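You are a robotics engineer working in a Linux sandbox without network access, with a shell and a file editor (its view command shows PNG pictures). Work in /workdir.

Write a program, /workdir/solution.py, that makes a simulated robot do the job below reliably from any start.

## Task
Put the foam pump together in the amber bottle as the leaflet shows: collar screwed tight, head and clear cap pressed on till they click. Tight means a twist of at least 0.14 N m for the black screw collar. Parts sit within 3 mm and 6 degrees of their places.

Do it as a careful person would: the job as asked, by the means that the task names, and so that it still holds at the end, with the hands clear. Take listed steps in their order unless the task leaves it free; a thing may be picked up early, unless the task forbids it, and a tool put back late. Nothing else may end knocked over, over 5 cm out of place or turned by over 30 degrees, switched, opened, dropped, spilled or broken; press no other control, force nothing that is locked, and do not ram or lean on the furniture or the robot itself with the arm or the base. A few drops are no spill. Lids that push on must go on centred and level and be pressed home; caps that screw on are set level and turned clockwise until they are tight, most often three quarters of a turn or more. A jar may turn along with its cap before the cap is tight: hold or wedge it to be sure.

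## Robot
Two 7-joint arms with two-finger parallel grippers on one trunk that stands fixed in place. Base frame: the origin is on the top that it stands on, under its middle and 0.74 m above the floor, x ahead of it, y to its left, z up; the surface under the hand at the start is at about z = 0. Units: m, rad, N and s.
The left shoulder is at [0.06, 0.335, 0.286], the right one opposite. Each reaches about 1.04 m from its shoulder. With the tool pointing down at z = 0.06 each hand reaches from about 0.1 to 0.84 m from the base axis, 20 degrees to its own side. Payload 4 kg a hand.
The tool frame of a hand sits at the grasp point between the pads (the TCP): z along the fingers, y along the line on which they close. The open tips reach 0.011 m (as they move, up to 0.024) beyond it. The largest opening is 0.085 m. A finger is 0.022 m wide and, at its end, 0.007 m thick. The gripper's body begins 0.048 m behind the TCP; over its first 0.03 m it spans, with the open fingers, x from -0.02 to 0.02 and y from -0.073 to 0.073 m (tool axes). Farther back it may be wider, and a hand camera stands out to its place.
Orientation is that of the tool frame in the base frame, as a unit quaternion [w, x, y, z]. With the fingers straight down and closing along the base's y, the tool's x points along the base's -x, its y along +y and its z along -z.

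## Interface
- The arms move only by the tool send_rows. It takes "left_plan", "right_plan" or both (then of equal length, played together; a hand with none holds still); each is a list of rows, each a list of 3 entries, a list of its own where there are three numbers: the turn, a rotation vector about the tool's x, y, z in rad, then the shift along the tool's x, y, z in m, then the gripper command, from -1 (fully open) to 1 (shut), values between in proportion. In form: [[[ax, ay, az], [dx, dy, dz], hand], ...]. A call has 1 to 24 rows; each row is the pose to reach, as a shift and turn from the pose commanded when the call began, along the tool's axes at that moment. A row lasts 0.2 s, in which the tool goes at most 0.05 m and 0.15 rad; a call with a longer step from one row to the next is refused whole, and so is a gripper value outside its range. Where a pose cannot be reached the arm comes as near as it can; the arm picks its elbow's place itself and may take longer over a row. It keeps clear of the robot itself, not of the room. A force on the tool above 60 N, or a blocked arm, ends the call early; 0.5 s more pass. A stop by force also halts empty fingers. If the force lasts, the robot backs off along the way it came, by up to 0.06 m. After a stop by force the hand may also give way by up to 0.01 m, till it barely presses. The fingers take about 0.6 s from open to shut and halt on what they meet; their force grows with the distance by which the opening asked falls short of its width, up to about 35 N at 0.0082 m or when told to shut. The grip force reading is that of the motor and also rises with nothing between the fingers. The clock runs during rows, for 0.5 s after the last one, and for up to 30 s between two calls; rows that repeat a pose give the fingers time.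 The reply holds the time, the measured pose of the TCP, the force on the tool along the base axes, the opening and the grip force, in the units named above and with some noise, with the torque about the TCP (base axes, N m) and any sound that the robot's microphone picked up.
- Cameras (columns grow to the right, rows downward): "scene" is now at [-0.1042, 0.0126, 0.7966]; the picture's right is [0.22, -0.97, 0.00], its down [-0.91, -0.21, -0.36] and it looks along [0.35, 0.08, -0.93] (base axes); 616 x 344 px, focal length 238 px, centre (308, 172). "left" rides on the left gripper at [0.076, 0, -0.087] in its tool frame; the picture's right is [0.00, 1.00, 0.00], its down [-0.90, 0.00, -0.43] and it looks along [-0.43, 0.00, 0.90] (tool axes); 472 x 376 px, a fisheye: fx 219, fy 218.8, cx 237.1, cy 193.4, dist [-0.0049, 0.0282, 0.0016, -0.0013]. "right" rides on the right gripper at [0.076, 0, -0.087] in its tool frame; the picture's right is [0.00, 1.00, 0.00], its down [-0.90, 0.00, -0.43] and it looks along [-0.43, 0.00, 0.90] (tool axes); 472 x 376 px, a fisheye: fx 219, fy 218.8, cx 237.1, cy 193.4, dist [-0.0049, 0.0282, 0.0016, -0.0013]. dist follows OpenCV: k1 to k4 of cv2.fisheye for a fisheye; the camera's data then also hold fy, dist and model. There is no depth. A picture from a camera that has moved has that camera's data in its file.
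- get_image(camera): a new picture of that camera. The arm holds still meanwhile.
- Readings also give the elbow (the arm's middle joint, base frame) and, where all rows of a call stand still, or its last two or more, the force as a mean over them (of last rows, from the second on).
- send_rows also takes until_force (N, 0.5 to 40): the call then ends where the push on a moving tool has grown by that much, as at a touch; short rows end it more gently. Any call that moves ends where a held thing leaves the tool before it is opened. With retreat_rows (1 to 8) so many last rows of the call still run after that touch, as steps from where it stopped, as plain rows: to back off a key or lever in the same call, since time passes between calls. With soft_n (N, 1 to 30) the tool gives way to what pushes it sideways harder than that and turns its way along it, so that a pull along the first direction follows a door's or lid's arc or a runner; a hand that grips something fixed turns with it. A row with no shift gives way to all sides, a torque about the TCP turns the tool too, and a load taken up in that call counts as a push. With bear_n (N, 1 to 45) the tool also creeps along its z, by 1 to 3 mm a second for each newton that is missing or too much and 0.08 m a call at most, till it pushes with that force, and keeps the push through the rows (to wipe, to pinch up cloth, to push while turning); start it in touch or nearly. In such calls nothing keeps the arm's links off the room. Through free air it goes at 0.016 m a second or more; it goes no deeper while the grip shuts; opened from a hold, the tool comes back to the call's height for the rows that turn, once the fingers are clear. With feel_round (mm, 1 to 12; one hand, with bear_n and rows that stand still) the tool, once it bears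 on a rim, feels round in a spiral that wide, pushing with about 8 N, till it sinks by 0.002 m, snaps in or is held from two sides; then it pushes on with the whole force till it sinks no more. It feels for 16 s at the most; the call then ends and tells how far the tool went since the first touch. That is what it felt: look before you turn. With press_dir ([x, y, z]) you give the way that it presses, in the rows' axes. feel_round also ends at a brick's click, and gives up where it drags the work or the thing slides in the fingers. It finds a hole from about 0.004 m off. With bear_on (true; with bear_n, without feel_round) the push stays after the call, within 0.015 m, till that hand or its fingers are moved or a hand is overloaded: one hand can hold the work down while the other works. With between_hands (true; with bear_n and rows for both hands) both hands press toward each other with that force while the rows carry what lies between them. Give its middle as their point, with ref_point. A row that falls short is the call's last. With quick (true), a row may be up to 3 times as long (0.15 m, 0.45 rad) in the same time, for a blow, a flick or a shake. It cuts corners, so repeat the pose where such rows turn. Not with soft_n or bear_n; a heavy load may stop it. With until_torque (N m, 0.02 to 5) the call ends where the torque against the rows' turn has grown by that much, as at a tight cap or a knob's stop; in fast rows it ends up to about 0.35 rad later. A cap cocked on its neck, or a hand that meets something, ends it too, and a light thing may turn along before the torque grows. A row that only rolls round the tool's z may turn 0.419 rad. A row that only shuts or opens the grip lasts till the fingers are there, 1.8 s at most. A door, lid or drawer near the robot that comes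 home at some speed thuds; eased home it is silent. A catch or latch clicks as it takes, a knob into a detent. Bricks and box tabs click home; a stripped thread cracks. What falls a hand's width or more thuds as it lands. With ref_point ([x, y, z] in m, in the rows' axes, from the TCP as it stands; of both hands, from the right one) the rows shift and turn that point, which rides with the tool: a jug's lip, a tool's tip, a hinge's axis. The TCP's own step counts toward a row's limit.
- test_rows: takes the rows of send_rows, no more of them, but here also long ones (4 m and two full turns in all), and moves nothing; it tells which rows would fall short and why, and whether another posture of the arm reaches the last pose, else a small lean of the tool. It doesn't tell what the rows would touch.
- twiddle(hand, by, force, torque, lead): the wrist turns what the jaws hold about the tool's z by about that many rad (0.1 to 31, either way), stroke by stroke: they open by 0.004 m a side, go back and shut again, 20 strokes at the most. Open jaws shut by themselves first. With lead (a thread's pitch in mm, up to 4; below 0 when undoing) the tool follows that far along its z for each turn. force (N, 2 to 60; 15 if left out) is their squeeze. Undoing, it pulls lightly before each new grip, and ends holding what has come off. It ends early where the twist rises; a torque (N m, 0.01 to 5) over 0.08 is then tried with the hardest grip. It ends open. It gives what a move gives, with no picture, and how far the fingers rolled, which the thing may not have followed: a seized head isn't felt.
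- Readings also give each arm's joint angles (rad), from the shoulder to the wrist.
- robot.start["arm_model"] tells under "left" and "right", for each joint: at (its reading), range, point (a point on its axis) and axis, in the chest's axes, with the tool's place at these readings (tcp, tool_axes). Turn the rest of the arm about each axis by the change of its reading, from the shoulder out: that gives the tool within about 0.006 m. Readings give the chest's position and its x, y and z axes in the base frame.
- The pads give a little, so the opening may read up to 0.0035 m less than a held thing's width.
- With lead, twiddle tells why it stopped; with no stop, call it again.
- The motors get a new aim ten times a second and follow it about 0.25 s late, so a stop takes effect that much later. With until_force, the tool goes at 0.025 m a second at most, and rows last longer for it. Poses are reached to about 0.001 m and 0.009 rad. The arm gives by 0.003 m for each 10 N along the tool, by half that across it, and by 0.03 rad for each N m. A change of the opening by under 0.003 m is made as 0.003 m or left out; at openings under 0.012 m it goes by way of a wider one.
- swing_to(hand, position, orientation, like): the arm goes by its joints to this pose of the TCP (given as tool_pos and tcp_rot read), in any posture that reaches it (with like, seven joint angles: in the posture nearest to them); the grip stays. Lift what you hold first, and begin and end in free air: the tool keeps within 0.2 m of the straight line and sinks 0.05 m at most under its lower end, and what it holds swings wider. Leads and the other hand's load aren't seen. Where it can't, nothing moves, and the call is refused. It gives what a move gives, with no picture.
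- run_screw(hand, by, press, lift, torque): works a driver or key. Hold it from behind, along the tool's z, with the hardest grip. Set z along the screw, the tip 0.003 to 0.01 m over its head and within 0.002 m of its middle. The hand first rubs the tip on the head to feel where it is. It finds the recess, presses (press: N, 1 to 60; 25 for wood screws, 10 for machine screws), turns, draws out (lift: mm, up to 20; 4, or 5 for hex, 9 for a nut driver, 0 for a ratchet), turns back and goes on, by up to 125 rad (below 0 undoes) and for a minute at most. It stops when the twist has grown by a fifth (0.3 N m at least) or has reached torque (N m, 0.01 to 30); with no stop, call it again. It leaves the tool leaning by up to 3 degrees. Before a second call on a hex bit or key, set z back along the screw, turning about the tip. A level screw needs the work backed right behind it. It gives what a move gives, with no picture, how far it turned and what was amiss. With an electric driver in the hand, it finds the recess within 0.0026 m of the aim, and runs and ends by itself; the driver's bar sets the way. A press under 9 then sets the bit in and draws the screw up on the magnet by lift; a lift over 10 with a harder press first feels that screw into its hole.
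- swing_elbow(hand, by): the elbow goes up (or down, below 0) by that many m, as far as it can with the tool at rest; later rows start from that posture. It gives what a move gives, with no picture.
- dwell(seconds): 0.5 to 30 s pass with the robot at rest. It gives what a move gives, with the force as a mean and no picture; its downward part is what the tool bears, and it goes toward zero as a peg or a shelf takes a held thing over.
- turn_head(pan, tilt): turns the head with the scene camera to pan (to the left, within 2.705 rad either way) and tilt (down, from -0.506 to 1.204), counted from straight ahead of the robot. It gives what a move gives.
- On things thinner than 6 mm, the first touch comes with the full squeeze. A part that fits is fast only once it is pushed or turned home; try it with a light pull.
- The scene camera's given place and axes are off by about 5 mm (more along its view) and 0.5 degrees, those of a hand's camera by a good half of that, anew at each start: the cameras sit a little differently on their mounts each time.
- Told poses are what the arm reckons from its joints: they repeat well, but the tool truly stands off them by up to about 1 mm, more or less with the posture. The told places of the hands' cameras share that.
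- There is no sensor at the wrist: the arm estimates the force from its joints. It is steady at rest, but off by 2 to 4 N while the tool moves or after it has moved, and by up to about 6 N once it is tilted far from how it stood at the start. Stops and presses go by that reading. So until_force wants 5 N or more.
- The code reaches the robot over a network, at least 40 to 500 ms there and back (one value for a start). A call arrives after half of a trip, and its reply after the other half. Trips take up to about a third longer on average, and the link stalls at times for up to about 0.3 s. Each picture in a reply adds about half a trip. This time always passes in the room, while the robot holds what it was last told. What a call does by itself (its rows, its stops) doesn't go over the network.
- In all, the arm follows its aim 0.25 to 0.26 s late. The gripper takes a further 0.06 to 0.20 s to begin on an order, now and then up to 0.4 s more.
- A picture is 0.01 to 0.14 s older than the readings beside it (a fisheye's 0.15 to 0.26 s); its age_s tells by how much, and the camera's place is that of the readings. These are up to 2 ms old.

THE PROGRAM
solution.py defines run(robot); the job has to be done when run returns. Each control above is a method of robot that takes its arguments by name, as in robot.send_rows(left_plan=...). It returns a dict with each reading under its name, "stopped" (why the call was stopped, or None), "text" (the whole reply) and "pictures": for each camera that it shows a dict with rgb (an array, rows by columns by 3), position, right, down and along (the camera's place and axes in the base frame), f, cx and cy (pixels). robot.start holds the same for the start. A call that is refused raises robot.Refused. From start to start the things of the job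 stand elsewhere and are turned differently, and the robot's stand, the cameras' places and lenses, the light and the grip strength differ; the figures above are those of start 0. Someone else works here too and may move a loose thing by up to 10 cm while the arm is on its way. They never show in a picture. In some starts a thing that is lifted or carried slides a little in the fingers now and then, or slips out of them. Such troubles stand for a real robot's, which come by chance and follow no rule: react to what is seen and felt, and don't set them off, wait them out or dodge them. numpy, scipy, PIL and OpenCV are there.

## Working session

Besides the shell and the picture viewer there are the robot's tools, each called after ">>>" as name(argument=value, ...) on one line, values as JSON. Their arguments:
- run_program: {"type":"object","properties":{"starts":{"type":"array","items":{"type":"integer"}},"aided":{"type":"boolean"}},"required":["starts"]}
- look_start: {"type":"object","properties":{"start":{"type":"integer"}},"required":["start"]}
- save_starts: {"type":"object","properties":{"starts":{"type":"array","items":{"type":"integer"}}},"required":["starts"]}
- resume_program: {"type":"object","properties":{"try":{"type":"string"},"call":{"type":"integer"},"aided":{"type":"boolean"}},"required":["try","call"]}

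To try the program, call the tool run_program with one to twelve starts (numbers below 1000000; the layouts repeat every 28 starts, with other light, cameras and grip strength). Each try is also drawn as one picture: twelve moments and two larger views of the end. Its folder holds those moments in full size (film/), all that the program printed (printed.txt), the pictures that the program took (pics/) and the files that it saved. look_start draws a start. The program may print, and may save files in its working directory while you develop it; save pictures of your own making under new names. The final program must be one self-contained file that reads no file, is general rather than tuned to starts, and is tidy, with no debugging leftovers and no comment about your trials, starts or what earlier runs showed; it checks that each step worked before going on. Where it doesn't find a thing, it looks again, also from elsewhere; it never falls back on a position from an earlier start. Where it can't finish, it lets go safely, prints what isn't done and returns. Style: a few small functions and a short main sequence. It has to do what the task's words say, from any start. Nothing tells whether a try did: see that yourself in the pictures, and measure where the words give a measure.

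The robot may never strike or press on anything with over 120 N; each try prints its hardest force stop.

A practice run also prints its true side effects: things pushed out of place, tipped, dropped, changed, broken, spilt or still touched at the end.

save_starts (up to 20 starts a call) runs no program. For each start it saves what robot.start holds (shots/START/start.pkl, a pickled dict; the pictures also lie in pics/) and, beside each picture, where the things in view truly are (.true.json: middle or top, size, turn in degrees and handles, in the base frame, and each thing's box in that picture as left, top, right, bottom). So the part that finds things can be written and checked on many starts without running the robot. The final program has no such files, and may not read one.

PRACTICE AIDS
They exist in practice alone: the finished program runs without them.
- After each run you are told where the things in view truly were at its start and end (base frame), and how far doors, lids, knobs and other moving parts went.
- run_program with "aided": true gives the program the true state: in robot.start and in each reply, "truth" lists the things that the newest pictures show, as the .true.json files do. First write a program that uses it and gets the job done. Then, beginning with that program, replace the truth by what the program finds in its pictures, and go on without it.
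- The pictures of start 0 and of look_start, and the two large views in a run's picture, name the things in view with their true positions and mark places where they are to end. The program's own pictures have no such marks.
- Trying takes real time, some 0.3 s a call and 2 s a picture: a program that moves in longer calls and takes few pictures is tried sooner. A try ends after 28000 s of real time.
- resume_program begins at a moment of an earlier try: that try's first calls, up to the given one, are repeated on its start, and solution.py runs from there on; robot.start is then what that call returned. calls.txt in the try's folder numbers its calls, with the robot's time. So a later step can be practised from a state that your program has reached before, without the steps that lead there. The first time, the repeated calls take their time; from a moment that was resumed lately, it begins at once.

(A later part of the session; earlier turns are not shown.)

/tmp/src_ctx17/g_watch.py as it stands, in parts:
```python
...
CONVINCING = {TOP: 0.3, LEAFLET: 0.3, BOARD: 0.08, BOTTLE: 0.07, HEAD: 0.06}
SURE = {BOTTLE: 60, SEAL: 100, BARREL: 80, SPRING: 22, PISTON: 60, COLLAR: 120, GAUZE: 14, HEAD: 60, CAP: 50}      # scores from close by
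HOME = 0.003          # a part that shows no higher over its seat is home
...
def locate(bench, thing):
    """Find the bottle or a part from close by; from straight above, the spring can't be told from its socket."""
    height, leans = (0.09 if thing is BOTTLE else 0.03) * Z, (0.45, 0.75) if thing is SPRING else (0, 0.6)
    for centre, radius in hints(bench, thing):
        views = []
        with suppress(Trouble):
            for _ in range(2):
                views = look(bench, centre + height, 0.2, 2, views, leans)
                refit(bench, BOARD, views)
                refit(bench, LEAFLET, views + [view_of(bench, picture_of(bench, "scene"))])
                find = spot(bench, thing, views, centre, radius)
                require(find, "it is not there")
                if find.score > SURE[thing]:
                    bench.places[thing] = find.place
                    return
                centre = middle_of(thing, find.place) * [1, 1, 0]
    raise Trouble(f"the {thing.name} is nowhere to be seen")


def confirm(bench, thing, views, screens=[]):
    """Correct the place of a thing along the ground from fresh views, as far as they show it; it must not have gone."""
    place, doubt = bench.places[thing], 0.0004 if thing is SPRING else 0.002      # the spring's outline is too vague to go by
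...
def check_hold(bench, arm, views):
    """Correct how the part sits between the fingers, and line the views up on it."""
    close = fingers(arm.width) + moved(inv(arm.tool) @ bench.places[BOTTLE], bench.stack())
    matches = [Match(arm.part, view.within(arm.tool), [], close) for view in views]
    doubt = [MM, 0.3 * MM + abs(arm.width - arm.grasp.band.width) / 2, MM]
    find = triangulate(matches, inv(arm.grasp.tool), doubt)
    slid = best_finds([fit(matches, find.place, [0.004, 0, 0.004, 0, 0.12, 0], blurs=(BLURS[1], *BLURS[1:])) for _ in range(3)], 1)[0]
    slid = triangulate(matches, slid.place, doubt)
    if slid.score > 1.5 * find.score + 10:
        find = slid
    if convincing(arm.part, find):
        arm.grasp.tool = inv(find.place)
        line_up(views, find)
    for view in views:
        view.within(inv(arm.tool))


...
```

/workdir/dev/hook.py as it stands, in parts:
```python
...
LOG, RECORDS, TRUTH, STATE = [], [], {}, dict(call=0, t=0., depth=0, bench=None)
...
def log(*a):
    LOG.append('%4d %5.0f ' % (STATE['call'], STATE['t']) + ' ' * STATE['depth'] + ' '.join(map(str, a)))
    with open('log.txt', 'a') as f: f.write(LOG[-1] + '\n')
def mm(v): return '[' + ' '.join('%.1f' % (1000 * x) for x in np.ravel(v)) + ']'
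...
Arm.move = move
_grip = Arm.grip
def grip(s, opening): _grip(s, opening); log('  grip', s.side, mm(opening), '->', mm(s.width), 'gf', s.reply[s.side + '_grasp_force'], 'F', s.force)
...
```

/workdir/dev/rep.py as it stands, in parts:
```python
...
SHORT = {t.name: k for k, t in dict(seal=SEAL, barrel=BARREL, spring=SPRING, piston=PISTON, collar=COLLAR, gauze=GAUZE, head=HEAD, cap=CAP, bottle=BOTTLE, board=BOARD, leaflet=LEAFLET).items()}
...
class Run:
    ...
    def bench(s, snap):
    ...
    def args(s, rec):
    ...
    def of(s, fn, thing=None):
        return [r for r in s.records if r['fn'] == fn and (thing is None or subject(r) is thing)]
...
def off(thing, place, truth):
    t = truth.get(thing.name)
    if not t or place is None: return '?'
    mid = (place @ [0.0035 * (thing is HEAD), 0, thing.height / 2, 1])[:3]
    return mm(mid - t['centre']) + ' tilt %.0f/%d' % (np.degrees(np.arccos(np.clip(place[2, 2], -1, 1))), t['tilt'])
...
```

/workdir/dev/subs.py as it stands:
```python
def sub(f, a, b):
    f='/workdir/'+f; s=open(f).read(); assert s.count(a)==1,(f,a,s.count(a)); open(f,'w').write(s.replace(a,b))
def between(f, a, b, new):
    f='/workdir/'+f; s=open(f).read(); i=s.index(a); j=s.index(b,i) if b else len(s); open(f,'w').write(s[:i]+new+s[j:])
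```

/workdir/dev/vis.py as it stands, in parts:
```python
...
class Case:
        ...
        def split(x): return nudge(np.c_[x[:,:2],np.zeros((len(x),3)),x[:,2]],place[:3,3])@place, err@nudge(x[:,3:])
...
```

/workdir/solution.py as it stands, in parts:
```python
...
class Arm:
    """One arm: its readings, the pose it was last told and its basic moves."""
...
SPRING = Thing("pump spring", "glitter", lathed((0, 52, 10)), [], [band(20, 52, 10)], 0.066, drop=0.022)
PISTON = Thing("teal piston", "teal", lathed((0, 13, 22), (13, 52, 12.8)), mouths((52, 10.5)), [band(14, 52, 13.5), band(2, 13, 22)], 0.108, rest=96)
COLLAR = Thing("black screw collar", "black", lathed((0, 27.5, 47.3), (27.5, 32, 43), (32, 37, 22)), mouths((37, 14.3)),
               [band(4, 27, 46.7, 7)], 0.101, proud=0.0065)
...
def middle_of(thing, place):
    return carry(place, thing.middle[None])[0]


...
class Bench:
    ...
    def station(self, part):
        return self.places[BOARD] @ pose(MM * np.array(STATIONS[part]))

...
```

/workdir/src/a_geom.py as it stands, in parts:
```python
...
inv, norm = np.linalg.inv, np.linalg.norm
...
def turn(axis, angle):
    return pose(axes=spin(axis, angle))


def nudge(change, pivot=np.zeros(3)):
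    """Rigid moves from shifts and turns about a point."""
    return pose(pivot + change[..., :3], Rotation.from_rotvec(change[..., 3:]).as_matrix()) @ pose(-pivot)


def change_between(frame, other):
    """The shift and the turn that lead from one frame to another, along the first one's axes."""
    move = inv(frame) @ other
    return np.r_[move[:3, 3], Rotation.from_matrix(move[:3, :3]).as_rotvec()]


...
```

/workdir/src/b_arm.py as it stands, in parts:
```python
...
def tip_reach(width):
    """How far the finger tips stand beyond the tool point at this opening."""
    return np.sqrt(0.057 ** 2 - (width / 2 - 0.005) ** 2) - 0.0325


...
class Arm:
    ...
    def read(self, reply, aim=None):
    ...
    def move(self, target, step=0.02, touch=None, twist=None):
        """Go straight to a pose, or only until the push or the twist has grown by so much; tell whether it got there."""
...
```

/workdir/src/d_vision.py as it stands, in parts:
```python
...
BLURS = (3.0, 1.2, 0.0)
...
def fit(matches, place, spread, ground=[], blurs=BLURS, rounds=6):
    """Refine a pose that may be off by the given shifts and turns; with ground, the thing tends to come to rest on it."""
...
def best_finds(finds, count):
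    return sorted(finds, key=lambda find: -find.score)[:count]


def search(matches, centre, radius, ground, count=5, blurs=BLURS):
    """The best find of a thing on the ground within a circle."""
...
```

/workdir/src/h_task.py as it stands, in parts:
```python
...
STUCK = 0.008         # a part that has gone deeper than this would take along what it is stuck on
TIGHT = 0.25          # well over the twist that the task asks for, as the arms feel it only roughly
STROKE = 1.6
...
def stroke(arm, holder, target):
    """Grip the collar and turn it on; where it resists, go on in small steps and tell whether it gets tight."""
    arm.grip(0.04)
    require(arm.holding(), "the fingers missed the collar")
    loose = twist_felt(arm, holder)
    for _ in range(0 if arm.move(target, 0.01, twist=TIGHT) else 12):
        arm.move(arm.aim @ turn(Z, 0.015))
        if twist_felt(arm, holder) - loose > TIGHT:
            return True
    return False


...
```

```bash
cd /workdir && cat > /tmp/e.py <<'E'
exec(open('/workdir/dev/subs.py').read())
sub('src/h_task.py', 'TIGHT = 0.25  ', 'TIGHT = 0.4   ')
sub('src/h_task.py', '''twist=TIGHT) else 12):
        arm.move(arm.aim @ turn(Z, 0.015))''', '''twist=0.25) else 16):
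        arm.move(arm.aim @ turn(Z, 0.025))''')
E
python3 /tmp/e.py
grep -h "check_hold" runs/06[47]*/log.txt runs/072*/log.txt | wc -l
python3 - <<'E'
import glob,re,collections
q=collections.defaultdict(list)
for f in sorted(glob.glob('/workdir/runs/06[47]*/log.txt')+glob.glob('/workdir/runs/072*/log.txt')):
    part=None
    for l in open(f):
        m=re.search(r' add (\w+)',l)
        if m: part=m[1]
        m=re.search(r'(\d+) +\d+ +check_hold \w+ -> +q([-\d.]+)/(\d+) \[([^\]]*)\] tilt (\d+)/(\d+)',l)
        if m:
            q[part].append(float(m[2])); e=[float(x) for x in m[4].split()]; t=int(m[6]); t=min(t,180-t)
            if max(abs(x) for x in e[:2])>2 or t>4 or float(m[2])<.1: print(f.split('/')[3], part, l.strip()[:110])
import numpy as np
for k,v in q.items(): print(k,len(v),np.percentile(v,[0,5,25,50]).round(2))
E
```

```text
331
064_start38 piston 153   491   check_hold left ->  q0.22/278 [-2.2 -0.2 -1.5] tilt 0/0 cpu 0.2
064_start38 head 570  1730   check_hold right ->  q0.04/365 [-6.3 3.8 -3.8] tilt 0/91 cpu 0.3
064_start38 head 575  1737   check_hold right ->  q0.08/274 [-2.1 2.2 -3.5] tilt 0/91 cpu 0.2
064_start40 spring 114   351   check_hold right ->  q0.23/51 [-3.6 -0.2 -0.4] tilt 0/2 cpu 0.1
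064_start41 barrel 83   236   check_hold left ->  q0.36/621 [0.8 -0.3 -0.7] tilt 8/8 cpu 0.3
064_start41 spring 109   290   check_hold left ->  q0.24/178 [2.2 0.3 -0.6] tilt 0/1 cpu 0.1
064_start42 head 425  1279   check_hold right ->  q0.03/361 [1.9 0.7 -1.2] tilt 0/2 cpu 0.4
064_start42 head 430  1286   check_hold right ->  q0.07/353 [2.0 0.5 -1.1] tilt 0/2 cpu 0.3
064_start42 head 453  1311   check_hold right ->  q0.07/321 [1.7 -0.2 -1.0] tilt 0/2 cpu 0.3
064_start42 head 682  1758   check_hold right ->  q0.07/327 [6.4 2.2 -1.1] tilt 0/2 cpu 0.3
064_start42 head 687  1766   check_hold right ->  q0.07/314 [7.3 1.5 -0.7] tilt 0/2 cpu 0.3
064_start42 head 710  1790   check_hold right ->  q0.06/296 [6.6 1.5 -1.1] tilt 0/2 cpu 0.2
064_start42 head 893  2138   check_hold right ->  q0.16/295 [5.1 -2.6 -0.3] tilt 0/1 cpu 0.2
064_start42 head 898  2146   check_hold right ->  q0.19/301 [5.1 -2.8 -1.4] tilt 0/1 cpu 0.2
064_start42 head 921  2170   check_hold right ->  q0.21/308 [4.9 -3.1 -2.4] tilt 0/0 cpu 0.2
064_start42 head 1009  2390   check_hold right ->  q0.07/420 [2.2 -1.1 0.4] tilt 0/2 cpu 0.3
064_start42 head 1014  2398   check_hold right ->  q0.07/416 [2.7 -0.1 1.4] tilt 0/2 cpu 0.3
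064_start42 head 1037  2425   check_hold right ->  q0.08/401 [2.7 0.2 1.1] tilt 0/2 cpu 0.3
064_start43 head 574  1999   check_hold right ->  q0.19/451 [-2.7 1.9 -2.1] tilt 0/2 cpu 0.3
064_start43 head 628  2176   check_hold left ->  q0.18/258 [1.3 -4.0 -1.0] tilt 0/7 cpu 0.2
064_start43 head 633  2182   check_hold left ->  q0.27/199 [1.8 -3.7 -1.0] tilt 13/7 cpu 0.2
064_start43 head 656  2203   check_hold left ->  q0.30/193 [2.6 -4.0 -1.6] tilt 0/6 cpu 0.2
064_start44 collar 193   515   check_hold right ->  q0.08/1054 [0.7 -1.5 -1.8] tilt 0/5 cpu 0.6
064_start44 head 304   793   check_hold left ->  q0.27/390 [-2.2 0.8 1.0] tilt 0/4 cpu 0.4
064_start44 cap 373   922   check_hold right ->  q0.09/532 [-0.8 0.2 -0.7] tilt 0/0 cpu 0.3
064_start46 head 291   855   check_hold left ->  q0.16/416 [3.4 -1.3 0.0] tilt 0/6 cpu 0.4
064_start46 head 296   862   check_hold left ->  q0.17/384 [4.5 0.9 0.5] tilt 6/9 cpu 0.4
064_start48 head 374  1097   check_hold right ->  q0.13/320 [-6.4 1.1 -0.4] tilt 0/2 cpu 0.3
064_start48 head 379  1103   check_hold right ->  q0.11/296 [-6.3 1.3 -0.3] tilt 0/1 cpu 0.3
064_start48 head 402  1124   check_hold right ->  q0.12/297 [-5.9 2.2 0.3] tilt 0/1 cpu 0.3
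064_start48 head 513  1297   check_hold right ->  q0.09/341 [-0.5 0.2 -1.1] tilt 0/2 cpu 0.3
064_start48 head 818  1827   check_hold left ->  q0.09/287 [0.9 1.8 -0.2] tilt 0/3 cpu 0.3
067_start47 barrel 79   270   check_hold left ->  q0.28/441 [1.8 -5.9 1.2] tilt 0/6 cpu 0.3
067_start47 barrel 102   294   check_hold left ->  q0.26/463 [2.4 -5.9 0.8] tilt 0/6 cpu 0.3
067_start50 collar 210   635   check_hold right ->  q0.18/1141 [-1.0 -2.2 0.3] tilt 0/1 cpu 0.6
067_start53 barrel 96   350   check_hold left ->  q0.29/651 [-3.9 2.2 -1.6] tilt 0/3 cpu 0.3
067_start53 barrel 119   379   check_hold left ->  q0.30/597 [-4.2 2.2 -0.9] tilt 0/4 cpu 0.3
067_start61 barrel 99   286   check_hold right ->  q0.16/427 [2.5 -3.1 -1.0] tilt 0/5 cpu 0.2
067_start61 barrel 122   305   check_hold right ->  q0.18/429 [4.0 -4.0 -0.9] tilt 0/6 cpu 0.2
067_start61 barrel 248   447   check_hold right ->  q0.16/347 [8.7 -0.1 -1.9] tilt 0/10 cpu 0.1
067_start61 barrel 252   457   check_hold right ->  q0.10/339 [47.1 -0.8 -25.1] tilt 0/57 cpu 0.2
067_start61 barrel 274   476   check_hold right ->  q0.09/354 [46.3 -0.6 -25.3] tilt 0/58 cpu 0.2
072_start58 head 399  1236   check_hold right ->  q0.04/411 [7.3 -5.6 2.7] tilt 0/34 cpu 0.3
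072_start58 head 404  1242   check_hold right ->  q0.24/376 [0.2 0.0 -1.2] tilt 33/33 cpu 0.3
072_start58 head 549  1475   check_hold right ->  q0.17/460 [-1.4 1.8 -0.6] tilt 0/7 cpu 0.3
072_start58 cap 660  1738   check_hold left ->  q0.20/636 [-2.5 0.5 -0.2] tilt 0/0 cpu 0.3
072_start58 cap 665  1747   check_hold left ->  q0.26/582 [-2.3 0.6 -2.1] tilt 0/1 cpu 0.3
072_start60 seal 58   189   check_hold left ->  q0.19/306 [0.8 -0.2 -2.2] tilt 0/17 cpu 0.2
072_start60 collar 341  1010   check_hold right ->  q0.13/1130 [2.4 0.5 -0.4] tilt 0/5 cpu 0.6
072_start61 cap 582  1615   check_hold left ->  q0.23/509 [1.1 -0.2 -0.2] tilt 9/13 cpu 0.3
072_start62 barrel 98   303   check_hold left ->  q0.11/1273 [-2.8 1.4 0.1] tilt 0/4 cpu 0.5
072_start63 cap 598  1437   check_hold right ->  q0.07/603 [-0.1 -0.4 -0.3] tilt 0/1 cpu 0.4
072_start66 cap 609  1745   check_hold right ->  q0.24/343 [-11.8 2.8 12.2] tilt 14/179 cpu 0.2
seal 37 [0.19 0.26 0.29 0.31]
barrel 43 [0.09 0.11 0.19 0.24]
spring 31 [0.17 0.22 0.26 0.33]
piston 31 [0.13 0.16 0.22 0.26]
collar 49 [0.08 0.13 0.19 0.2 ]
gauze 29 [0.14 0.18 0.24 0.33]
head 73 [0.03 0.07 0.12 0.18]
cap 38 [0.07 0.13 0.17 0.22]
```

```bash
cd /workdir && cat > /tmp/e.py <<'E'
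exec(open('/workdir/dev/subs.py').read())
sub('src/g_watch.py', '''    slid = best_finds([fit(matches, find.place, [0.004, 0, 0.004, 0, 0.12, 0], blurs=(BLURS[1], *BLURS[1:])) for _ in range(3)], 1)[0]
''', '''    starts = nudge(np.outer([0, 0, 0, -0.3, 0.3, -0.6, 0.6], np.r_[0 * Y, Y]), tip_reach(arm.width) * Z) @ find.place
    slid = best_finds([fit(matches, start, [0.004, 0, 0.004, 0, 0.12, 0], blurs=(BLURS[1], *BLURS[1:])) for start in starts], 1)[0]
''')
E
python3 /tmp/e.py
cat > dev/holdtest2.py <<'E'
exec(open('/workdir/dev/rep.py').read())
for name in sys.argv[1:]:
    r = Run(name)
    for rec in r.of('check_hold'):
        b, arm, views = r.args(rec)
        before = arm.grasp.tool.copy(); part = arm.part
        check_hold(b, arm, views)
        ch = change_between(inv(before), inv(arm.grasp.tool)); t = rec['truth'][part.name]
        if norm(ch[3:]) > 0.05 or 5 < t['tilt'] < 175: print(name, rec['call'], SHORT[part], 'turn %.2f' % norm(ch[3:]), off(part, arm.tool @ inv(arm.grasp.tool), rec['truth']), flush=True)
E
ls -d runs/067* runs/072* | xargs -n1 basename | xargs -n 6 -P 2 env OMP_NUM_THREADS=1 python3 dev/holdtest2.py
```

```text
Traceback (most recent call last):
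  File "/workdir/dev/holdtest2.py", line 9, in <module>
    if norm(ch[3:]) > 0.05 or 5 < t['tilt'] < 175: print(name, rec['call'], SHORT[part], 'turn %.2f' % norm(ch[3:]), off(part, arm.tool @ inv(arm.grasp.tool), rec['truth']), flush=True)
                                                                            ~~~~~^^^^^^
KeyError: Thing(name='pump barrel', colour='white', solids=[(array([[1.   , 0.   , 0.   , 0.   ],
       [0.   , 1.   , 0.   , 0.   ],
       [0.   , 0.   , 1.   , 0.027],
       [0.   , 0.   , 0.   , 1.   ]]), array([0.003,   inf, 0.027])), (array([[1.   , 0.   , 0.   , 0.   ],
       [0.   , 1.   , 0.   , 0.   ],
       [0.   , 0.   , 1.   , 0.067],
       [0.   , 0.   , 0.   , 1.   ]]), array([0.008,   inf, 0.013])), (array([[1.   , 0.   , 0.   , 0.   ],
       [0.   , 1.   , 0.   , 0.   ],
       [0.   , 0.   , 1.   , 0.099],
       [0.   , 0.   , 0.   , 1.   ]]), array([0.014,   inf, 0.019])), (array([[1.   , 0.   , 0.   , 0.   ],
       [0.   , 1.   , 0.   , 0.   ],
       [0.   , 0.   , 1.   , 0.108],
       [0.   , 0.   , 0.   , 1.   ]]), array([0.019,   inf, 0.002]))], holes=[(array([[1.   , 0.   , 0.   , 0.   ],
       [0.   , 1.   , 0.   , 0.   ],
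       [0.   , 0.   , 1.   , 0.118],
       [0.   , 0.   , 0.   , 1.   ]]), array([0.011,   inf, 0.   ]))], bands=[Band(low=0.106, high=0.1095, width=0.039, squeeze=0.005, frame=array([[1., 0., 0., 0.],
       [0., 1., 0., 0.],
       [0., 0., 1., 0.],
       [0., 0., 0., 1.]]), azimuths=array([], dtype=float64)), Band(low=0.1095, high=0.11800000000000001, width=0.0285, squeeze=0.003, frame=array([[1., 0., 0., 0.],
       [0., 1., 0., 0.],
       [0., 0., 1., 0.],
       [0., 0., 0., 1.]]), azimuths=array([], dtype=float64)), Band(low=0.088, high=0.106, width=0.028, squeeze=0.003, frame=array([[1., 0., 0., 0.],
       [0., 1., 0., 0.],
       [0., 0., 1., 0.],
       [0., 0., 0., 1.]]), azimuths=array([], dtype=float64))], seat=0.01, proud=0.0, catch=0.0, drop=0.012, sinks=0.025, rest=81)
Traceback (most recent call last):
  File "/workdir/dev/holdtest2.py", line 9, in <module>
    if norm(ch[3:]) > 0.05 or 5 < t['tilt'] < 175: print(name, rec['call'], SHORT[part], 'turn %.2f' % norm(ch[3:]), off(part, arm.tool @ inv(arm.grasp.tool), rec['truth']), flush=True)
                                                                            ~~~~~^^^^^^
KeyError: Thing(name='pump barrel', colour='white', solids=[(array([[1.   , 0.   , 0.   , 0.   ],
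       [0.   , 1.   , 0.   , 0.   ],
       [0.   , 0.   , 1.   , 0.027],
       [0.   , 0.   , 0.   , 1.   ]]), array([0.003,   inf, 0.027])), (array([[1.   , 0.   , 0.   , 0.   ],
       [0.   , 1.   , 0.   , 0.   ],
       [0.   , 0.   , 1.   , 0.067],
       [0.   , 0.   , 0.   , 1.   ]]), array([0.008,   inf, 0.013])), (array([[1.   , 0.   , 0.   , 0.   ],
       [0.   , 1.   , 0.   , 0.   ],
       [0.   , 0.   , 1.   , 0.099],
       [0.   , 0.   , 0.   , 1.   ]]), array([0.014,   inf, 0.019])), (array([[1.   , 0.   , 0.   , 0.   ],
       [0.   , 1.   , 0.   , 0.   ],
       [0.   , 0.   , 1.   , 0.108],
       [0.   , 0.   , 0.   , 1.   ]]), array([0.019,   inf, 0.002]))], holes=[(array([[1.   , 0.   , 0.   , 0.   ],
       [0.   , 1.   , 0.   , 0.   ],
       [0.   , 0.   , 1.   , 0.118],
       [0.   , 0.   , 0.   , 1.   ]]), array([0.011,   inf, 0.   ]))], bands=[Band(low=0.106, high=0.1095, width=0.039, squeeze=0.005, frame=array([[1., 0., 0., 0.],
       [0., 1., 0., 0.],
       [0., 0., 1., 0.],
       [0., 0., 0., 1.]]), azimuths=array([], dtype=float64)), Band(low=0.1095, high=0.11800000000000001, width=0.0285, squeeze=0.003, frame=array([[1., 0., 0., 0.],
       [0., 1., 0., 0.],
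       [0., 0., 1., 0.],
       [0., 0., 0., 1.]]), azimuths=array([], dtype=float64)), Band(low=0.088, high=0.106, width=0.028, squeeze=0.003, frame=array([[1., 0., 0., 0.],
       [0., 1., 0., 0.],
       [0., 0., 1., 0.],
       [0., 0., 0., 1.]]), azimuths=array([], dtype=float64))], seat=0.01, proud=0.0, catch=0.0, drop=0.012, sinks=0.025, rest=81)
Traceback (most recent call last):
  File "/workdir/dev/holdtest2.py", line 9, in <module>
    if norm(ch[3:]) > 0.05 or 5 < t['tilt'] < 175: print(name, rec['call'], SHORT[part], 'turn %.2f' % norm(ch[3:]), off(part, arm.tool @ inv(arm.grasp.tool), rec['truth']), flush=True)
                                                                            ~~~~~^^^^^^
KeyError: Thing(name='neck seal', colour='red', solids=[(array([[1.   , 0.   , 0.   , 0.   ],
       [0.   , 1.   , 0.   , 0.   ],
       [0.   , 0.   , 1.   , 0.003],
       [0.   , 0.   , 0.   , 1.   ]]), array([0.017,   inf, 0.003])), (array([[1.   , 0.   , 0.   , 0.   ],
       [0.   , 1.   , 0.   , 0.   ],
       [0.   , 0.   , 1.   , 0.008],
       [0.   , 0.   , 0.   , 1.   ]]), array([0.02 ,   inf, 0.002]))], holes=[(array([[1.   , 0.   , 0.   , 0.   ],
       [0.   , 1.   , 0.   , 0.   ],
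       [0.   , 0.   , 1.   , 0.009],
       [0.   , 0.   , 0.   , 1.   ]]), array([0.014,   inf, 0.   ]))], bands=[Band(low=0.007, high=0.01, width=0.01, squeeze=0.0017, frame=array([[1., 0., 0., 0.],
       [0., 1., 0., 0.],
       [0., 0., 1., 0.],
       [0., 0., 0., 1.]]), azimuths=array([0.   , 0.524, 1.047, 1.571, 2.094, 2.618, 3.142, 3.665, 4.189, 4.712, 5.236, 5.76 ]))], seat=0.107, proud=0.0, catch=0.0, drop=0.002, sinks=0.0, rest=90.0)
Traceback (most recent call last):
  File "/workdir/dev/holdtest2.py", line 9, in <module>
    if norm(ch[3:]) > 0.05 or 5 < t['tilt'] < 175: print(name, rec['call'], SHORT[part], 'turn %.2f' % norm(ch[3:]), off(part, arm.tool @ inv(arm.grasp.tool), rec['truth']), flush=True)
                                                                            ~~~~~^^^^^^
KeyError: Thing(name='white pump head', colour='white', solids=[(array([[1.   , 0.   , 0.   , 0.   ],
       [0.   , 1.   , 0.   , 0.   ],
       [0.   , 0.   , 1.   , 0.007],
       [0.   , 0.   , 0.   , 1.   ]]), array([0.01 ,   inf, 0.007])), (array([[1.   , 0.   , 0.   , 0.   ],
       [0.   , 1.   , 0.   , 0.   ],
       [0.   , 0.   , 1.   , 0.022],
       [0.   , 0.   , 0.   , 1.   ]]), array([0.012,   inf, 0.008])), (array([[1.   , 0.   , 0.   , 0.009],
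       [0.   , 1.   , 0.   , 0.   ],
       [0.   , 0.   , 1.   , 0.024],
       [0.   , 0.   , 0.   , 1.   ]]), array([0.009, 0.005, 0.004]))], holes=[(array([[1., 0., 0., 0.],
       [0., 1., 0., 0.],
       [0., 0., 1., 0.],
       [0., 0., 0., 1.]]), array([0.007,   inf, 0.   ]))], bands=[Band(low=0.014, high=0.03, width=0.024, squeeze=0.003, frame=array([[1., 0., 0., 0.],
       [0., 1., 0., 0.],
       [0., 0., 1., 0.],
       [0., 0., 0., 1.]]), azimuths=array([], dtype=float64)), Band(low=0.0, high=0.014, width=0.0205, squeeze=0.003, frame=array([[1., 0., 0., 0.],
       [0., 1., 0., 0.],
       [0., 0., 1., 0.],
       [0., 0., 0., 1.]]), azimuths=array([], dtype=float64)), Band(low=0.019, high=0.029, width=0.0305, squeeze=0.009000000000000001, frame=array([[1.   , 0.   , 0.   , 0.003],
       [0.   , 1.   , 0.   , 0.   ],
       [0.   , 0.   , 1.   , 0.   ],
       [0.   , 0.   , 0.   , 1.   ]]), azimuths=array([ 1.047,  1.222,  1.396,  1.571,  1.745,  1.92 ,  2.094, -2.094, -1.92 , -1.745, -1.571, -1.396, -1.222, -1.047])), Band(low=-0.008, high=0.008, width=0.03, squeeze=0.004, frame=array([[ 1.   ,  0.   ,  0.   ,  0.   ],
       [ 0.   ,  0.   , -1.   ,  0.   ],
       [ 0.   ,  1.   ,  0.   ,  0.015],
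       [ 0.   ,  0.   ,  0.   ,  1.   ]]), azimuths=array([0.   , 3.142]))], seat=0.146, proud=0.005, catch=0.004, drop=0.0, sinks=0.0, rest=90.0)
```

```bash
cd /workdir && sed -i 's/SHORT\[part\]/SHORT[part.name]/' dev/holdtest2.py && ls -d runs/067* runs/072* | xargs -n1 basename | xargs -n 6 -P 2 env OMP_NUM_THREADS=1 python3 dev/holdtest2.py 2>&1 | cut -c1-150
```

```text
067_start47 79 barrel turn 0.00 [1.8 -5.8 1.2] tilt 0/6
067_start47 102 barrel turn 0.00 [2.4 -5.9 0.8] tilt 0/6
067_start61 122 barrel turn 0.00 [3.8 -4.0 -0.8] tilt 0/6
067_start61 248 barrel turn 0.00 [8.7 -0.1 -1.9] tilt 0/10
067_start61 252 barrel turn 1.02 [-1.8 0.3 -6.1] tilt 58/57
067_start61 274 barrel turn 1.00 [-0.7 0.5 -3.1] tilt 58/58
072_start60 58 seal turn 0.00 [0.7 -0.1 -2.2] tilt 0/17
072_start60 341 collar turn 0.09 [-0.1 0.4 -0.6] tilt 5/5
072_start61 582 cap turn 0.22 [-0.3 -0.1 -0.7] tilt 13/13
072_start58 399 head turn 0.60 [0.0 -0.3 -0.4] tilt 34/34
072_start58 404 head turn 0.58 [0.2 -0.0 -1.1] tilt 33/33
072_start58 549 head turn 0.00 [-1.4 1.8 -0.6] tilt 0/7
072_start66 587 cap turn 0.23 [-11.2 2.9 10.9] tilt 13/179
072_start66 609 cap turn 0.24 [-11.8 2.8 12.2] tilt 14/179
```

```bash
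cd /workdir && python3 - <<'E'
import glob,re,collections,numpy as np
T=collections.defaultdict(list);F=collections.defaultdict(list)
for f in sorted(glob.glob('/workdir/runs/06[47]*/log.txt')+glob.glob('/workdir/runs/072*/log.txt')):
    insurvey=True
    for l in open(f):
        if ' add ' in l: insurvey=False
        m=re.search(r'spot (\w+) -> True q([-\d.]+)/(\d+) \[([^\]]*)\] tilt (\d+)/(\d+)',l)
        if m and not insurvey:
            e=np.linalg.norm([float(x) for x in m[4].split()]); q=float(m[2]); s=q*(int(m[3])+20)
            key=m[1]+('L' if m[1]=='spring' and int(m[5])>20 else '')
            (T if e<12 else F)[key].append((q,s))
for k in T:
    a=np.array(T[k]); print(k,len(a),'q',np.percentile(a[:,0],[0,5,50]).round(2),'s',np.percentile(a[:,1],[0,5,50]).round(0),'| false',sorted([(q,int(s)) for q,s in F[k]],key=lambda x:-x[1])[:8])
E
```

```text
seal 43 q [0.33 0.36 0.52] s [170. 191. 302.] | false [(0.51, 348), (0.45, 281), (0.46, 264), (0.43, 264), (0.39, 227), (0.4, 208), (0.28, 135), (0.2, 97)]
barrel 43 q [0.19 0.26 0.37] s [114. 239. 353.] | false [(0.1, 29), (0.31, 28), (0.21, 7)]
spring 34 q [0.13 0.15 0.33] s [25. 28. 61.] | false [(0.22, 36), (0.2, 8)]
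piston 35 q [0.2  0.32 0.39] s [ 71. 107. 171.] | false []
collar 40 q [0.18 0.22 0.29] s [152. 194. 332.] | false [(0.16, 90)]
bottle 154 q [0.09 0.15 0.23] s [ 34.  92. 357.] | false [(0.32, 13)]
gauze 54 q [0.19 0.2  0.28] s [24. 28. 39.] | false []
head 46 q [0.14 0.2  0.3 ] s [ 59.  87. 129.] | false [(0.07, 12)]
cap 39 q [0.14 0.16 0.32] s [ 23.  57. 172.] | false []
springL 11 q [0.35 0.36 0.42] s [ 74.  76. 113.] | false [(0.3, 36), (0.33, 27), (0.16, 25), (0.34, 24), (0.13, 23), (0.14, 22), (0.31, 22), (0.25, 22)]
```

```bash
cd /workdir && cat > /tmp/e.py <<'E'
exec(open('/workdir/dev/subs.py').read())
sub('src/g_watch.py', '''                if find.score > SURE[thing]:
                    bench.places[thing] = find.place
                    return
                centre = middle_of(thing, find.place) * [1, 1, 0]
''', '''                centre = middle_of(thing, find.place) * [1, 1, 0]
                half_hidden = thing is SPRING and norm((centre - bench.station(SPRING)[:3, 3])[:2]) < 0.004
                if find.score > SURE[thing] / (1 + half_hidden):
                    bench.places[thing] = find.place
                    return
''')
sub('src/g_watch.py', 'SPRING: 22, PISTON: 60', 'SPRING: 44, PISTON: 60')
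sub('dev/hook.py', '''_grip = Arm.grip''', '''_stroke, _felt, FELT = stroke, twist_felt, []
def twist_felt(*a): FELT.append(_felt(*a)); return FELT[-1]
def stroke(arm, holder, target):
    FELT.clear(); ok = _stroke(arm, holder, target); c = TRUTH.get(COLLAR.name) or {}
    log('  stroke', ok, 'miss', mm(change_between(target, arm.tool)[:3]), '%.2f' % change_between(target, arm.tool)[5], 'F', arm.force, 'felt', (np.array(FELT[1:]) - FELT[0]).round(2), c.get('centre'), c.get('tilt'), c.get('yaw'), 'q', arm.q.round(2))
    return ok
_grip = Arm.grip''')
E
python3 /tmp/e.py; dev/build.sh dev/aid.py dev/hook.py && python3 -c "exec(open('solution.py').read())" && dev/par.sh dev/dry.py 0 4 9 2 2>&1 | tail -30 | cut -c1-220
```

```text
0 28s  | seal:r10 g4.4 op5 | barr:l28 g2.8 op9 | spri:r10 g1.0 op9 | pist:r14 g0.1 op9 | coll:r47 g0.1 op9 hold l bk4 sh30 base 217 c2.2 lk149 | inse:l9 g0.5 op9 | head:r24 g3.4 op4 lie l20 g1.1 op9 | cap:r46 g0.2 op9
2 21s  | seal:r10 g4.4 op5 | barr:l28 g2.3 op9 | spri:r10 g1.0 op9 | pist:r14 g0.1 op9 | coll:r47 g0.1 op9 hold l bk4 sh30 base 220 c2.3 lk152 | inse:l9 g0.5 op9 | head:l30 g1.1 op9 lie l24 g0.7 op9 | cap:r46 g0.1 op9
4 38s  | seal:l10 g4.4 op5 | barr:r28 g2.3 op9 | spri:r10 g1.7 op9 | pist:r14 g0.1 op9 | coll:l47 g0.2 op9 hold r bk4 sh90 base 236 c2.6 lk158 | inse:r9 g0.5 op9 | head:r24 g1.5 op9 lie r24 g0.9 op9 | cap:l46 g0.2 op9
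9 16s  | seal:l10 g4.4 op5 | barr:r28 g2.3 op9 | spri:l10 g1.7 op9 | pist:l14 g0.1 op9 | coll:l47 g0.1 op9 hold r bk7 sh90 base 231 c2.6 lk153 | inse:r9 g0.5 op9 | head:r20 g1.1 op9 | cap:l46 g0.2 op9
```

>>> run_program(starts=[67,68,69,70,71,83,86,88,89,91,93,94], aided=true)

```text
start 67: the program ran to its end; ended at 1290 s after 481 calls; force stops 0; side effects: none; picture: runs/075_start67/film.png
truly, at the start (base frame, m): amber bottle middle [0.162, -0.202, 0.057], turned -76.0 degrees; neck seal middle [0.19, -0.364, 0.026], turned -43.0 degrees; pump barrel middle [0.327, -0.534, 0.017], turned 6.0 degrees; pump spring middle [0.241, -0.412, 0.035], turned -43.0 degrees; teal piston middle [0.172, -0.31, 0.026], turned 45.0 degrees; yellow gauze insert middle [0.292, -0.46, 0.031], turned -43.0 degrees; black screw collar middle [0.296, -0.354, 0.028], turned -43.0 degrees; white pump head middle [0.367, -0.503, 0.02], turned -112.0 degrees; clear dust cap middle [0.347, -0.402, 0.036], turned -43.0 degrees; leaflet middle [0.308, 0.025, 0.133], turned -25.0 degrees; pump drying board middle [0.294, -0.407, 0.047], turned -43.0 degrees
truly, at the end (base frame, m): amber bottle middle [0.162, -0.201, 0.057], turned -78.0 degrees; black screw collar middle [0.162, -0.201, 0.119], turned 161.0 degrees; white pump head middle [0.16, -0.204, 0.161], turned -32.0 degrees; clear dust cap middle [0.162, -0.201, 0.156], turned -46.0 degrees; leaflet middle [0.308, 0.025, 0.133], turned -25.0 degrees
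The pump is put together.
calls 481 t 1289.5 cpu 133

start 68: the program ran to its end; ended at 1213 s after 408 calls; force stops 0; side effects: none; picture: runs/075_start68/film.png
truly, at the start (base frame, m): amber bottle middle [0.166, -0.204, 0.057], turned -27.0 degrees; neck seal middle [0.19, -0.35, 0.026], turned -40.0 degrees; pump barrel middle [0.403, -0.422, 0.072], turned -40.0 degrees; pump spring middle [0.244, -0.395, 0.035], turned -40.0 degrees; teal piston middle [0.268, -0.266, 0.035], turned -13.0 degrees; black screw collar middle [0.295, -0.333, 0.028], turned -40.0 degrees; white pump head middle [0.437, -0.551, 0.011], turned -16.0 degrees; clear dust cap middle [0.349, -0.378, 0.036], turned -40.0 degrees; leaflet middle [0.267, 0.049, 0.133], turned -32.0 degrees; pump drying board middle [0.297, -0.386, 0.047], turned -40.0 degrees
truly, at the end (base frame, m): amber bottle middle [0.166, -0.203, 0.057], turned -26.0 degrees; black screw collar middle [0.166, -0.203, 0.119], turned -49.0 degrees; white pump head middle [0.164, -0.206, 0.161], turned -28.0 degrees; clear dust cap middle [0.166, -0.203, 0.156], turned 45.0 degrees; leaflet middle [0.267, 0.049, 0.133], turned -32.0 degrees
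The pump is put together.
calls 408 t 1213.1 cpu 141

start 69: the program ran to its end; ended at 1214 s after 476 calls; force stops 0; side effects: none; picture: runs/075_start69/film.png
truly, at the start (base frame, m): amber bottle middle [0.185, 0.135, 0.057], turned -69.0 degrees; neck seal middle [0.112, 0.015, 0.026], turned -90.0 degrees; pump barrel middle [0.161, -0.243, 0.016], turned -153.0 degrees; pump spring middle [0.112, -0.055, 0.035], turned -90.0 degrees; teal piston middle [0.219, 0.042, 0.035], turned -179.0 degrees; yellow gauze insert middle [0.112, -0.125, 0.031], turned -90.0 degrees; black screw collar middle [0.226, -0.028, 0.028], turned -52.0 degrees; white pump head middle [0.058, -0.178, 0.014], turned -34.0 degrees; clear dust cap middle [0.192, -0.125, 0.036], turned -90.0 degrees; leaflet middle [0.41, 0.257, 0.133], turned -91.0 degrees
truly, at the end (base frame, m): amber bottle middle [0.185, 0.134, 0.057], turned -68.0 degrees; black screw collar middle [0.185, 0.134, 0.119], turned -106.0 degrees; white pump head middle [0.187, 0.136, 0.161], turned 143.0 degrees; clear dust cap middle [0.185, 0.134, 0.156], turned -69.0 degrees
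The pump is put together.
calls 476 t 1213.8 cpu 142

start 70: the program ran to its end; ended at 1647 s after 701 calls; force stops 0; side effects: none; picture: runs/075_start70/film.png
truly, at the start (base frame, m): amber bottle middle [0.152, 0.178, 0.057], turned -112.0 degrees; neck seal middle [0.112, 0.015, 0.026], turned -90.0 degrees; pump barrel middle [0.192, -0.195, 0.072], turned -90.0 degrees; pump spring middle [0.112, -0.055, 0.035], turned -90.0 degrees; teal piston middle [0.218, 0.006, 0.035], turned -45.0 degrees; yellow gauze insert middle [0.112, -0.125, 0.031], turned -90.0 degrees; black screw collar middle [0.192, -0.055, 0.028], turned -90.0 degrees; white pump head middle [0.058, -0.148, 0.013], turned -128.0 degrees; clear dust cap middle [0.192, -0.125, 0.036], turned -90.0 degrees; leaflet middle [0.418, 0.293, 0.133], turned -104.0 degrees
truly, at the end (base frame, m): amber bottle middle [0.151, 0.177, 0.057], turned -111.0 degrees; black screw collar middle [0.151, 0.177, 0.119], turned -74.0 degrees; white pump head middle [0.149, 0.18, 0.161], turned -156.0 degrees; clear dust cap middle [0.151, 0.177, 0.156], turned 85.0 degrees; leaflet middle [0.418, 0.293, 0.133], turned -104.0 degrees
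clear dust cap: it slipped out of the fingers
clear dust cap: it does not go in
clear dust cap: it does not go in
The pump is put together.
calls 701 t 1646.7 cpu 159

start 71: the program ran to its end; ended at 1251 s after 518 calls; force stops 0; side effects: none; picture: runs/075_start71/film.png
truly, at the start (base frame, m): amber bottle middle [0.163, -0.221, 0.057], turned -42.0 degrees; neck seal middle [0.202, -0.335, 0.026], turned -48.0 degrees; pump barrel middle [0.424, -0.419, 0.017], turned -171.0 degrees; pump spring middle [0.248, -0.388, 0.035], turned -48.0 degrees; teal piston middle [0.281, -0.266, 0.035], turned -84.0 degrees; yellow gauze insert middle [0.295, -0.44, 0.031], turned -48.0 degrees; black screw collar middle [0.308, -0.334, 0.028], turned -48.0 degrees; white pump head middle [0.346, -0.461, 0.02], turned 77.0 degrees; clear dust cap middle [0.355, -0.387, 0.036], turned -48.0 degrees; leaflet middle [0.333, -0.001, 0.133], turned -38.0 degrees; pump drying board middle [0.301, -0.387, 0.047], turned -48.0 degrees
truly, at the end (base frame, m): amber bottle middle [0.163, -0.222, 0.057], turned -42.0 degrees; black screw collar middle [0.163, -0.222, 0.119], turned -33.0 degrees; white pump head middle [0.164, -0.218, 0.161], turned 175.0 degrees; clear dust cap middle [0.163, -0.222, 0.156], turned -148.0 degrees; leaflet middle [0.333, -0.001, 0.133], turned -38.0 degrees
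yellow gauze insert: it slipped out of the fingers
white pump head: it slipped out of the fingers
The pump is put together.
calls 518 t 1250.8 cpu 161

start 83: the program ran to its end; ended at 1101 s after 426 calls; force stops 0; side effects: none; picture: runs/075_start83/film.png
truly, at the start (base frame, m): amber bottle middle [0.165, 0.143, 0.057], turned -73.0 degrees; neck seal middle [0.112, 0.015, 0.026], turned -90.0 degrees; pump barrel middle [0.192, -0.195, 0.072], turned -90.0 degrees; pump spring middle [0.112, -0.055, 0.035], turned -90.0 degrees; teal piston middle [0.249, 0.086, 0.009], turned 171.0 degrees; yellow gauze insert middle [0.112, -0.125, 0.031], turned -90.0 degrees; black screw collar middle [0.192, -0.055, 0.028], turned -90.0 degrees; white pump head middle [0.106, -0.225, 0.02], turned 128.0 degrees; clear dust cap middle [0.192, -0.125, 0.036], turned -90.0 degrees; leaflet middle [0.415, 0.183, 0.133], turned -86.0 degrees; pump drying board middle [0.152, -0.09, 0.047], turned -90.0 degrees
truly, at the end (base frame, m): amber bottle middle [0.165, 0.143, 0.057], turned -73.0 degrees; teal piston middle [0.165, 0.142, 0.134], turned 138.0 degrees; black screw collar middle [0.165, 0.143, 0.119], turned -156.0 degrees; white pump head middle [0.166, 0.145, 0.161], turned 163.0 degrees; clear dust cap middle [0.165, 0.143, 0.156], turned -90.0 degrees
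The pump is put together.
calls 426 t 1101.2 cpu 141

start 86: the program ran to its end; ended at 1319 s after 491 calls; force stops 0; side effects: none; picture: runs/075_start86/film.png
truly, at the start (base frame, m): amber bottle middle [0.141, 0.162, 0.057], turned -89.0 degrees; neck seal middle [0.111, 0.019, 0.026], turned -91.0 degrees; pump barrel middle [0.216, -0.225, 0.017], turned -55.0 degrees; pump spring middle [0.109, -0.051, 0.035], turned -91.0 degrees; teal piston middle [0.1, -0.085, 0.035], turned 138.0 degrees; yellow gauze insert middle [0.108, -0.121, 0.031], turned -91.0 degrees; black screw collar middle [0.215, 0.054, 0.024], turned 57.0 degrees; white pump head middle [0.099, -0.246, 0.011], turned -85.0 degrees; clear dust cap middle [0.239, -0.132, 0.032], turned 93.0 degrees; leaflet middle [0.423, 0.276, 0.133], turned -82.0 degrees
truly, at the end (base frame, m): amber bottle middle [0.14, 0.162, 0.057], turned -92.0 degrees; black screw collar middle [0.14, 0.162, 0.119], turned -19.0 degrees; white pump head middle [0.141, 0.164, 0.161], turned 145.0 degrees; clear dust cap middle [0.14, 0.162, 0.156], turned 117.0 degrees; leaflet middle [0.423, 0.276, 0.133], turned -82.0 degrees
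black screw collar: the black screw collar is no longer where it was
white pump head: the fingers did not get hold of it
The pump is put together.
calls 491 t 1319.2 cpu 169

start 88: the program ran to its end; ended at 1249 s after 500 calls; force stops 0; side effects: none; picture: runs/075_start88/film.png
truly, at the start (base frame, m): amber bottle middle [0.176, -0.236, 0.057], turned -37.0 degrees; neck seal middle [0.196, -0.348, 0.026], turned -44.0 degrees; pump barrel middle [0.472, -0.42, 0.012], turned -11.0 degrees; pump spring middle [0.247, -0.396, 0.035], turned -44.0 degrees; teal piston middle [0.342, -0.469, 0.035], turned -26.0 degrees; black screw collar middle [0.302, -0.338, 0.028], turned -44.0 degrees; white pump head middle [0.385, -0.558, 0.015], turned -38.0 degrees; clear dust cap middle [0.353, -0.386, 0.036], turned -44.0 degrees; leaflet middle [0.205, 0.073, 0.133], turned -40.0 degrees; pump drying board middle [0.3, -0.391, 0.047], turned -44.0 degrees
truly, at the end (base frame, m): amber bottle middle [0.177, -0.234, 0.057], turned -36.0 degrees; black screw collar middle [0.177, -0.234, 0.119], turned -114.0 degrees; white pump head middle [0.178, -0.23, 0.161], turned 165.0 degrees; clear dust cap middle [0.177, -0.234, 0.156], turned -14.0 degrees; leaflet middle [0.205, 0.073, 0.133], turned -40.0 degrees
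The pump is put together.
calls 500 t 1248.6 cpu 165

start 89: the program ran to its end; ended at 5394 s after 1557 calls; force stops 0; side effects: none; picture: runs/075_start89/film.png
truly, at the start (base frame, m): amber bottle middle [0.166, -0.217, 0.057], turned -41.0 degrees; neck seal middle [0.193, -0.338, 0.026], turned -49.0 degrees; pump barrel middle [0.391, -0.444, 0.072], turned -49.0 degrees; pump spring middle [0.239, -0.39, 0.035], turned -49.0 degrees; teal piston middle [0.21, -0.23, 0.009], turned 24.0 degrees; yellow gauze insert middle [0.284, -0.443, 0.031], turned -49.0 degrees; black screw collar middle [0.329, -0.306, 0.025], turned 82.0 degrees; white pump head middle [0.258, -0.421, 0.02], turned -122.0 degrees; clear dust cap middle [0.345, -0.391, 0.036], turned -49.0 degrees; leaflet middle [0.299, 0.044, 0.133], turned -49.0 degrees; pump drying board middle [0.292, -0.391, 0.047], turned -49.0 degrees
truly, at the end (base frame, m): amber bottle middle [0.166, -0.217, 0.057], turned -41.0 degrees; neck seal middle [0.166, -0.217, 0.112], turned -31.0 degrees; pump barrel middle [0.165, -0.216, 0.069], turned 74.0 degrees; teal piston middle [0.3, 0.326, 0.009], turned 61.0 degrees; black screw collar middle [0.329, -0.305, 0.025], turned 82.0 degrees; white pump head middle [0.257, -0.421, 0.02], turned -122.0 degrees; clear dust cap middle [0.345, -0.391, 0.036], turned -49.0 degrees; leaflet middle [0.299, 0.044, 0.133], turned -49.0 degrees
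teal piston: the teal piston is nowhere to be seen
teal piston: the teal piston is nowhere to be seen
teal piston: the teal piston is nowhere to be seen
teal piston: the teal piston is nowhere to be seen
teal piston: the teal piston is nowhere to be seen
teal piston: the teal piston is nowhere to be seen
teal piston: the teal piston is nowhere to be seen
teal piston: the teal piston is nowhere to be seen
teal piston: the teal piston is nowhere to be seen
teal piston: the teal piston is nowhere to be seen
teal piston: the teal piston is nowhere to be seen
teal piston: the teal piston is nowhere to be seen
gave up on the teal piston
Not done: teal piston, black screw collar, yellow gauze insert, white pump head, clear dust cap
calls 1557 t 5393.7 cpu 980

start 91: the program ran to its end; ended at 4312 s after 1586 calls; force stops 0; side effects: none; picture: runs/075_start91/film.png
truly, at the start (base frame, m): amber bottle middle [0.193, 0.109, 0.057], turned -86.0 degrees; neck seal middle [0.112, 0.015, 0.026], turned -90.0 degrees; pump barrel middle [0.158, -0.206, 0.018], turned 166.0 degrees; pump spring middle [0.112, -0.055, 0.035], turned -90.0 degrees; teal piston middle [0.192, 0.015, 0.035], turned -90.0 degrees; yellow gauze insert middle [0.112, -0.125, 0.031], turned -90.0 degrees; black screw collar middle [0.192, -0.055, 0.028], turned -90.0 degrees; white pump head middle [0.029, -0.194, 0.011], turned 61.0 degrees; clear dust cap middle [0.242, -0.17, 0.032], turned 26.0 degrees; leaflet middle [0.405, 0.285, 0.133], turned -97.0 degrees; pump drying board middle [0.152, -0.09, 0.047], turned -90.0 degrees
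truly, at the end (base frame, m): amber bottle middle [0.193, 0.109, 0.057], turned -86.0 degrees; teal piston middle [0.134, 0.101, 0.01], turned 12.0 degrees; yellow gauze insert middle [0.195, 0.112, 0.128], turned -78.0 degrees; black screw collar middle [0.193, 0.109, 0.119], turned -39.0 degrees; white pump head middle [0.029, -0.194, 0.011], turned 61.0 degrees; clear dust cap middle [0.242, -0.17, 0.032], turned 26.0 degrees; leaflet middle [0.405, 0.285, 0.133], turned -97.0 degrees
black screw collar: it does not go in
yellow gauze insert: it is not in its place
yellow gauze insert: the yellow gauze insert is nowhere to be seen
yellow gauze insert: the yellow gauze insert is nowhere to be seen
yellow gauze insert: the yellow gauze insert is nowhere to be seen
yellow gauze insert: the yellow gauze insert is nowhere to be seen
yellow gauze insert: the yellow gauze insert is nowhere to be seen
yellow gauze insert: the yellow gauze insert is nowhere to be seen
yellow gauze insert: the yellow gauze insert is nowhere to be seen
yellow gauze insert: the yellow gauze insert is nowhere to be seen
yellow gauze insert: the yellow gauze insert is nowhere to be seen
yellow gauze insert: the yellow gauze insert is nowhere to be seen
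yellow gauze insert: the yellow gauze insert is nowhere to be seen
gave up on the yellow gauze insert
Not done: yellow gauze insert, white pump head, clear dust cap
calls 1586 t 4312.2 cpu 457

start 93: the program ran to its end; ended at 1570 s after 736 calls; force stops 0; side effects: fp hood is still touched; picture: runs/075_start93/film.png
truly, at the start (base frame, m): amber bottle middle [0.159, -0.229, 0.057], turned -50.0 degrees; neck seal middle [0.205, -0.357, 0.026], turned -39.0 degrees; pump barrel middle [0.489, -0.403, 0.012], turned -145.0 degrees; pump spring middle [0.259, -0.401, 0.035], turned -39.0 degrees; teal piston middle [0.245, -0.309, 0.035], turned -60.0 degrees; black screw collar middle [0.31, -0.339, 0.028], turned -39.0 degrees; white pump head middle [0.359, -0.511, 0.02], turned 125.0 degrees; clear dust cap middle [0.364, -0.383, 0.036], turned -39.0 degrees; pump drying board middle [0.312, -0.392, 0.047], turned -39.0 degrees; leaflet middle [0.319, -0.018, 0.133], turned -43.0 degrees
truly, at the end (base frame, m): amber bottle middle [0.161, -0.229, 0.057], turned -57.0 degrees; black screw collar middle [0.161, -0.229, 0.119], turned -41.0 degrees; white pump head middle [0.159, -0.231, 0.161], turned -41.0 degrees; clear dust cap middle [0.067, -0.714, 0.428], turned 55.0 degrees; leaflet middle [0.319, -0.018, 0.133], turned -43.0 degrees
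pump barrel: it slipped out of the fingers
white pump head: the fingers did not get hold of it
white pump head: it has turned in the fingers
clear dust cap: it slipped out of the fingers
clear dust cap: it does not go in
clear dust cap: there is no way to set it down
clear dust cap: the hand can't bring it to the bottle
clear dust cap: there is no way to set it down
clear dust cap: the hand can't bring it to the bottle
clear dust cap: there is no way to set it down
clear dust cap: the hand can't bring it to the bottle
clear dust cap: there is no way to set it down
clear dust cap: the hand can't bring it to the bottle
clear dust cap: there is no way to set it down
clear dust cap: the hand can't bring it to the bottle
gave up on the clear dust cap
Not done: clear dust cap
calls 736 t 1569.8 cpu 194

start 94: the program ran to its end; ended at 1391 s after 489 calls; force stops 0; side effects: none; picture: runs/075_start94/film.png
truly, at the start (base frame, m): amber bottle middle [0.121, -0.206, 0.057], turned -51.0 degrees; neck seal middle [0.183, -0.351, 0.026], turned -47.0 degrees; pump barrel middle [0.385, -0.45, 0.072], turned -47.0 degrees; pump spring middle [0.231, -0.402, 0.035], turned -47.0 degrees; teal piston middle [0.241, -0.327, 0.035], turned -39.0 degrees; yellow gauze insert middle [0.278, -0.453, 0.031], turned -47.0 degrees; black screw collar middle [0.29, -0.348, 0.028], turned -47.0 degrees; white pump head middle [0.38, -0.539, 0.015], turned -23.0 degrees; clear dust cap middle [0.337, -0.399, 0.036], turned -47.0 degrees; leaflet middle [0.312, -0.025, 0.133], turned -39.0 degrees; pump drying board middle [0.284, -0.4, 0.047], turned -47.0 degrees
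truly, at the end (base frame, m): amber bottle middle [0.116, -0.205, 0.057], turned -53.0 degrees; black screw collar middle [0.116, -0.205, 0.119], turned -113.0 degrees; white pump head middle [0.112, -0.205, 0.161], turned -84.0 degrees; clear dust cap middle [0.116, -0.205, 0.156], turned -162.0 degrees; leaflet middle [0.312, -0.025, 0.133], turned -39.0 degrees
The pump is put together.
calls 489 t 1391.1 cpu 171
```

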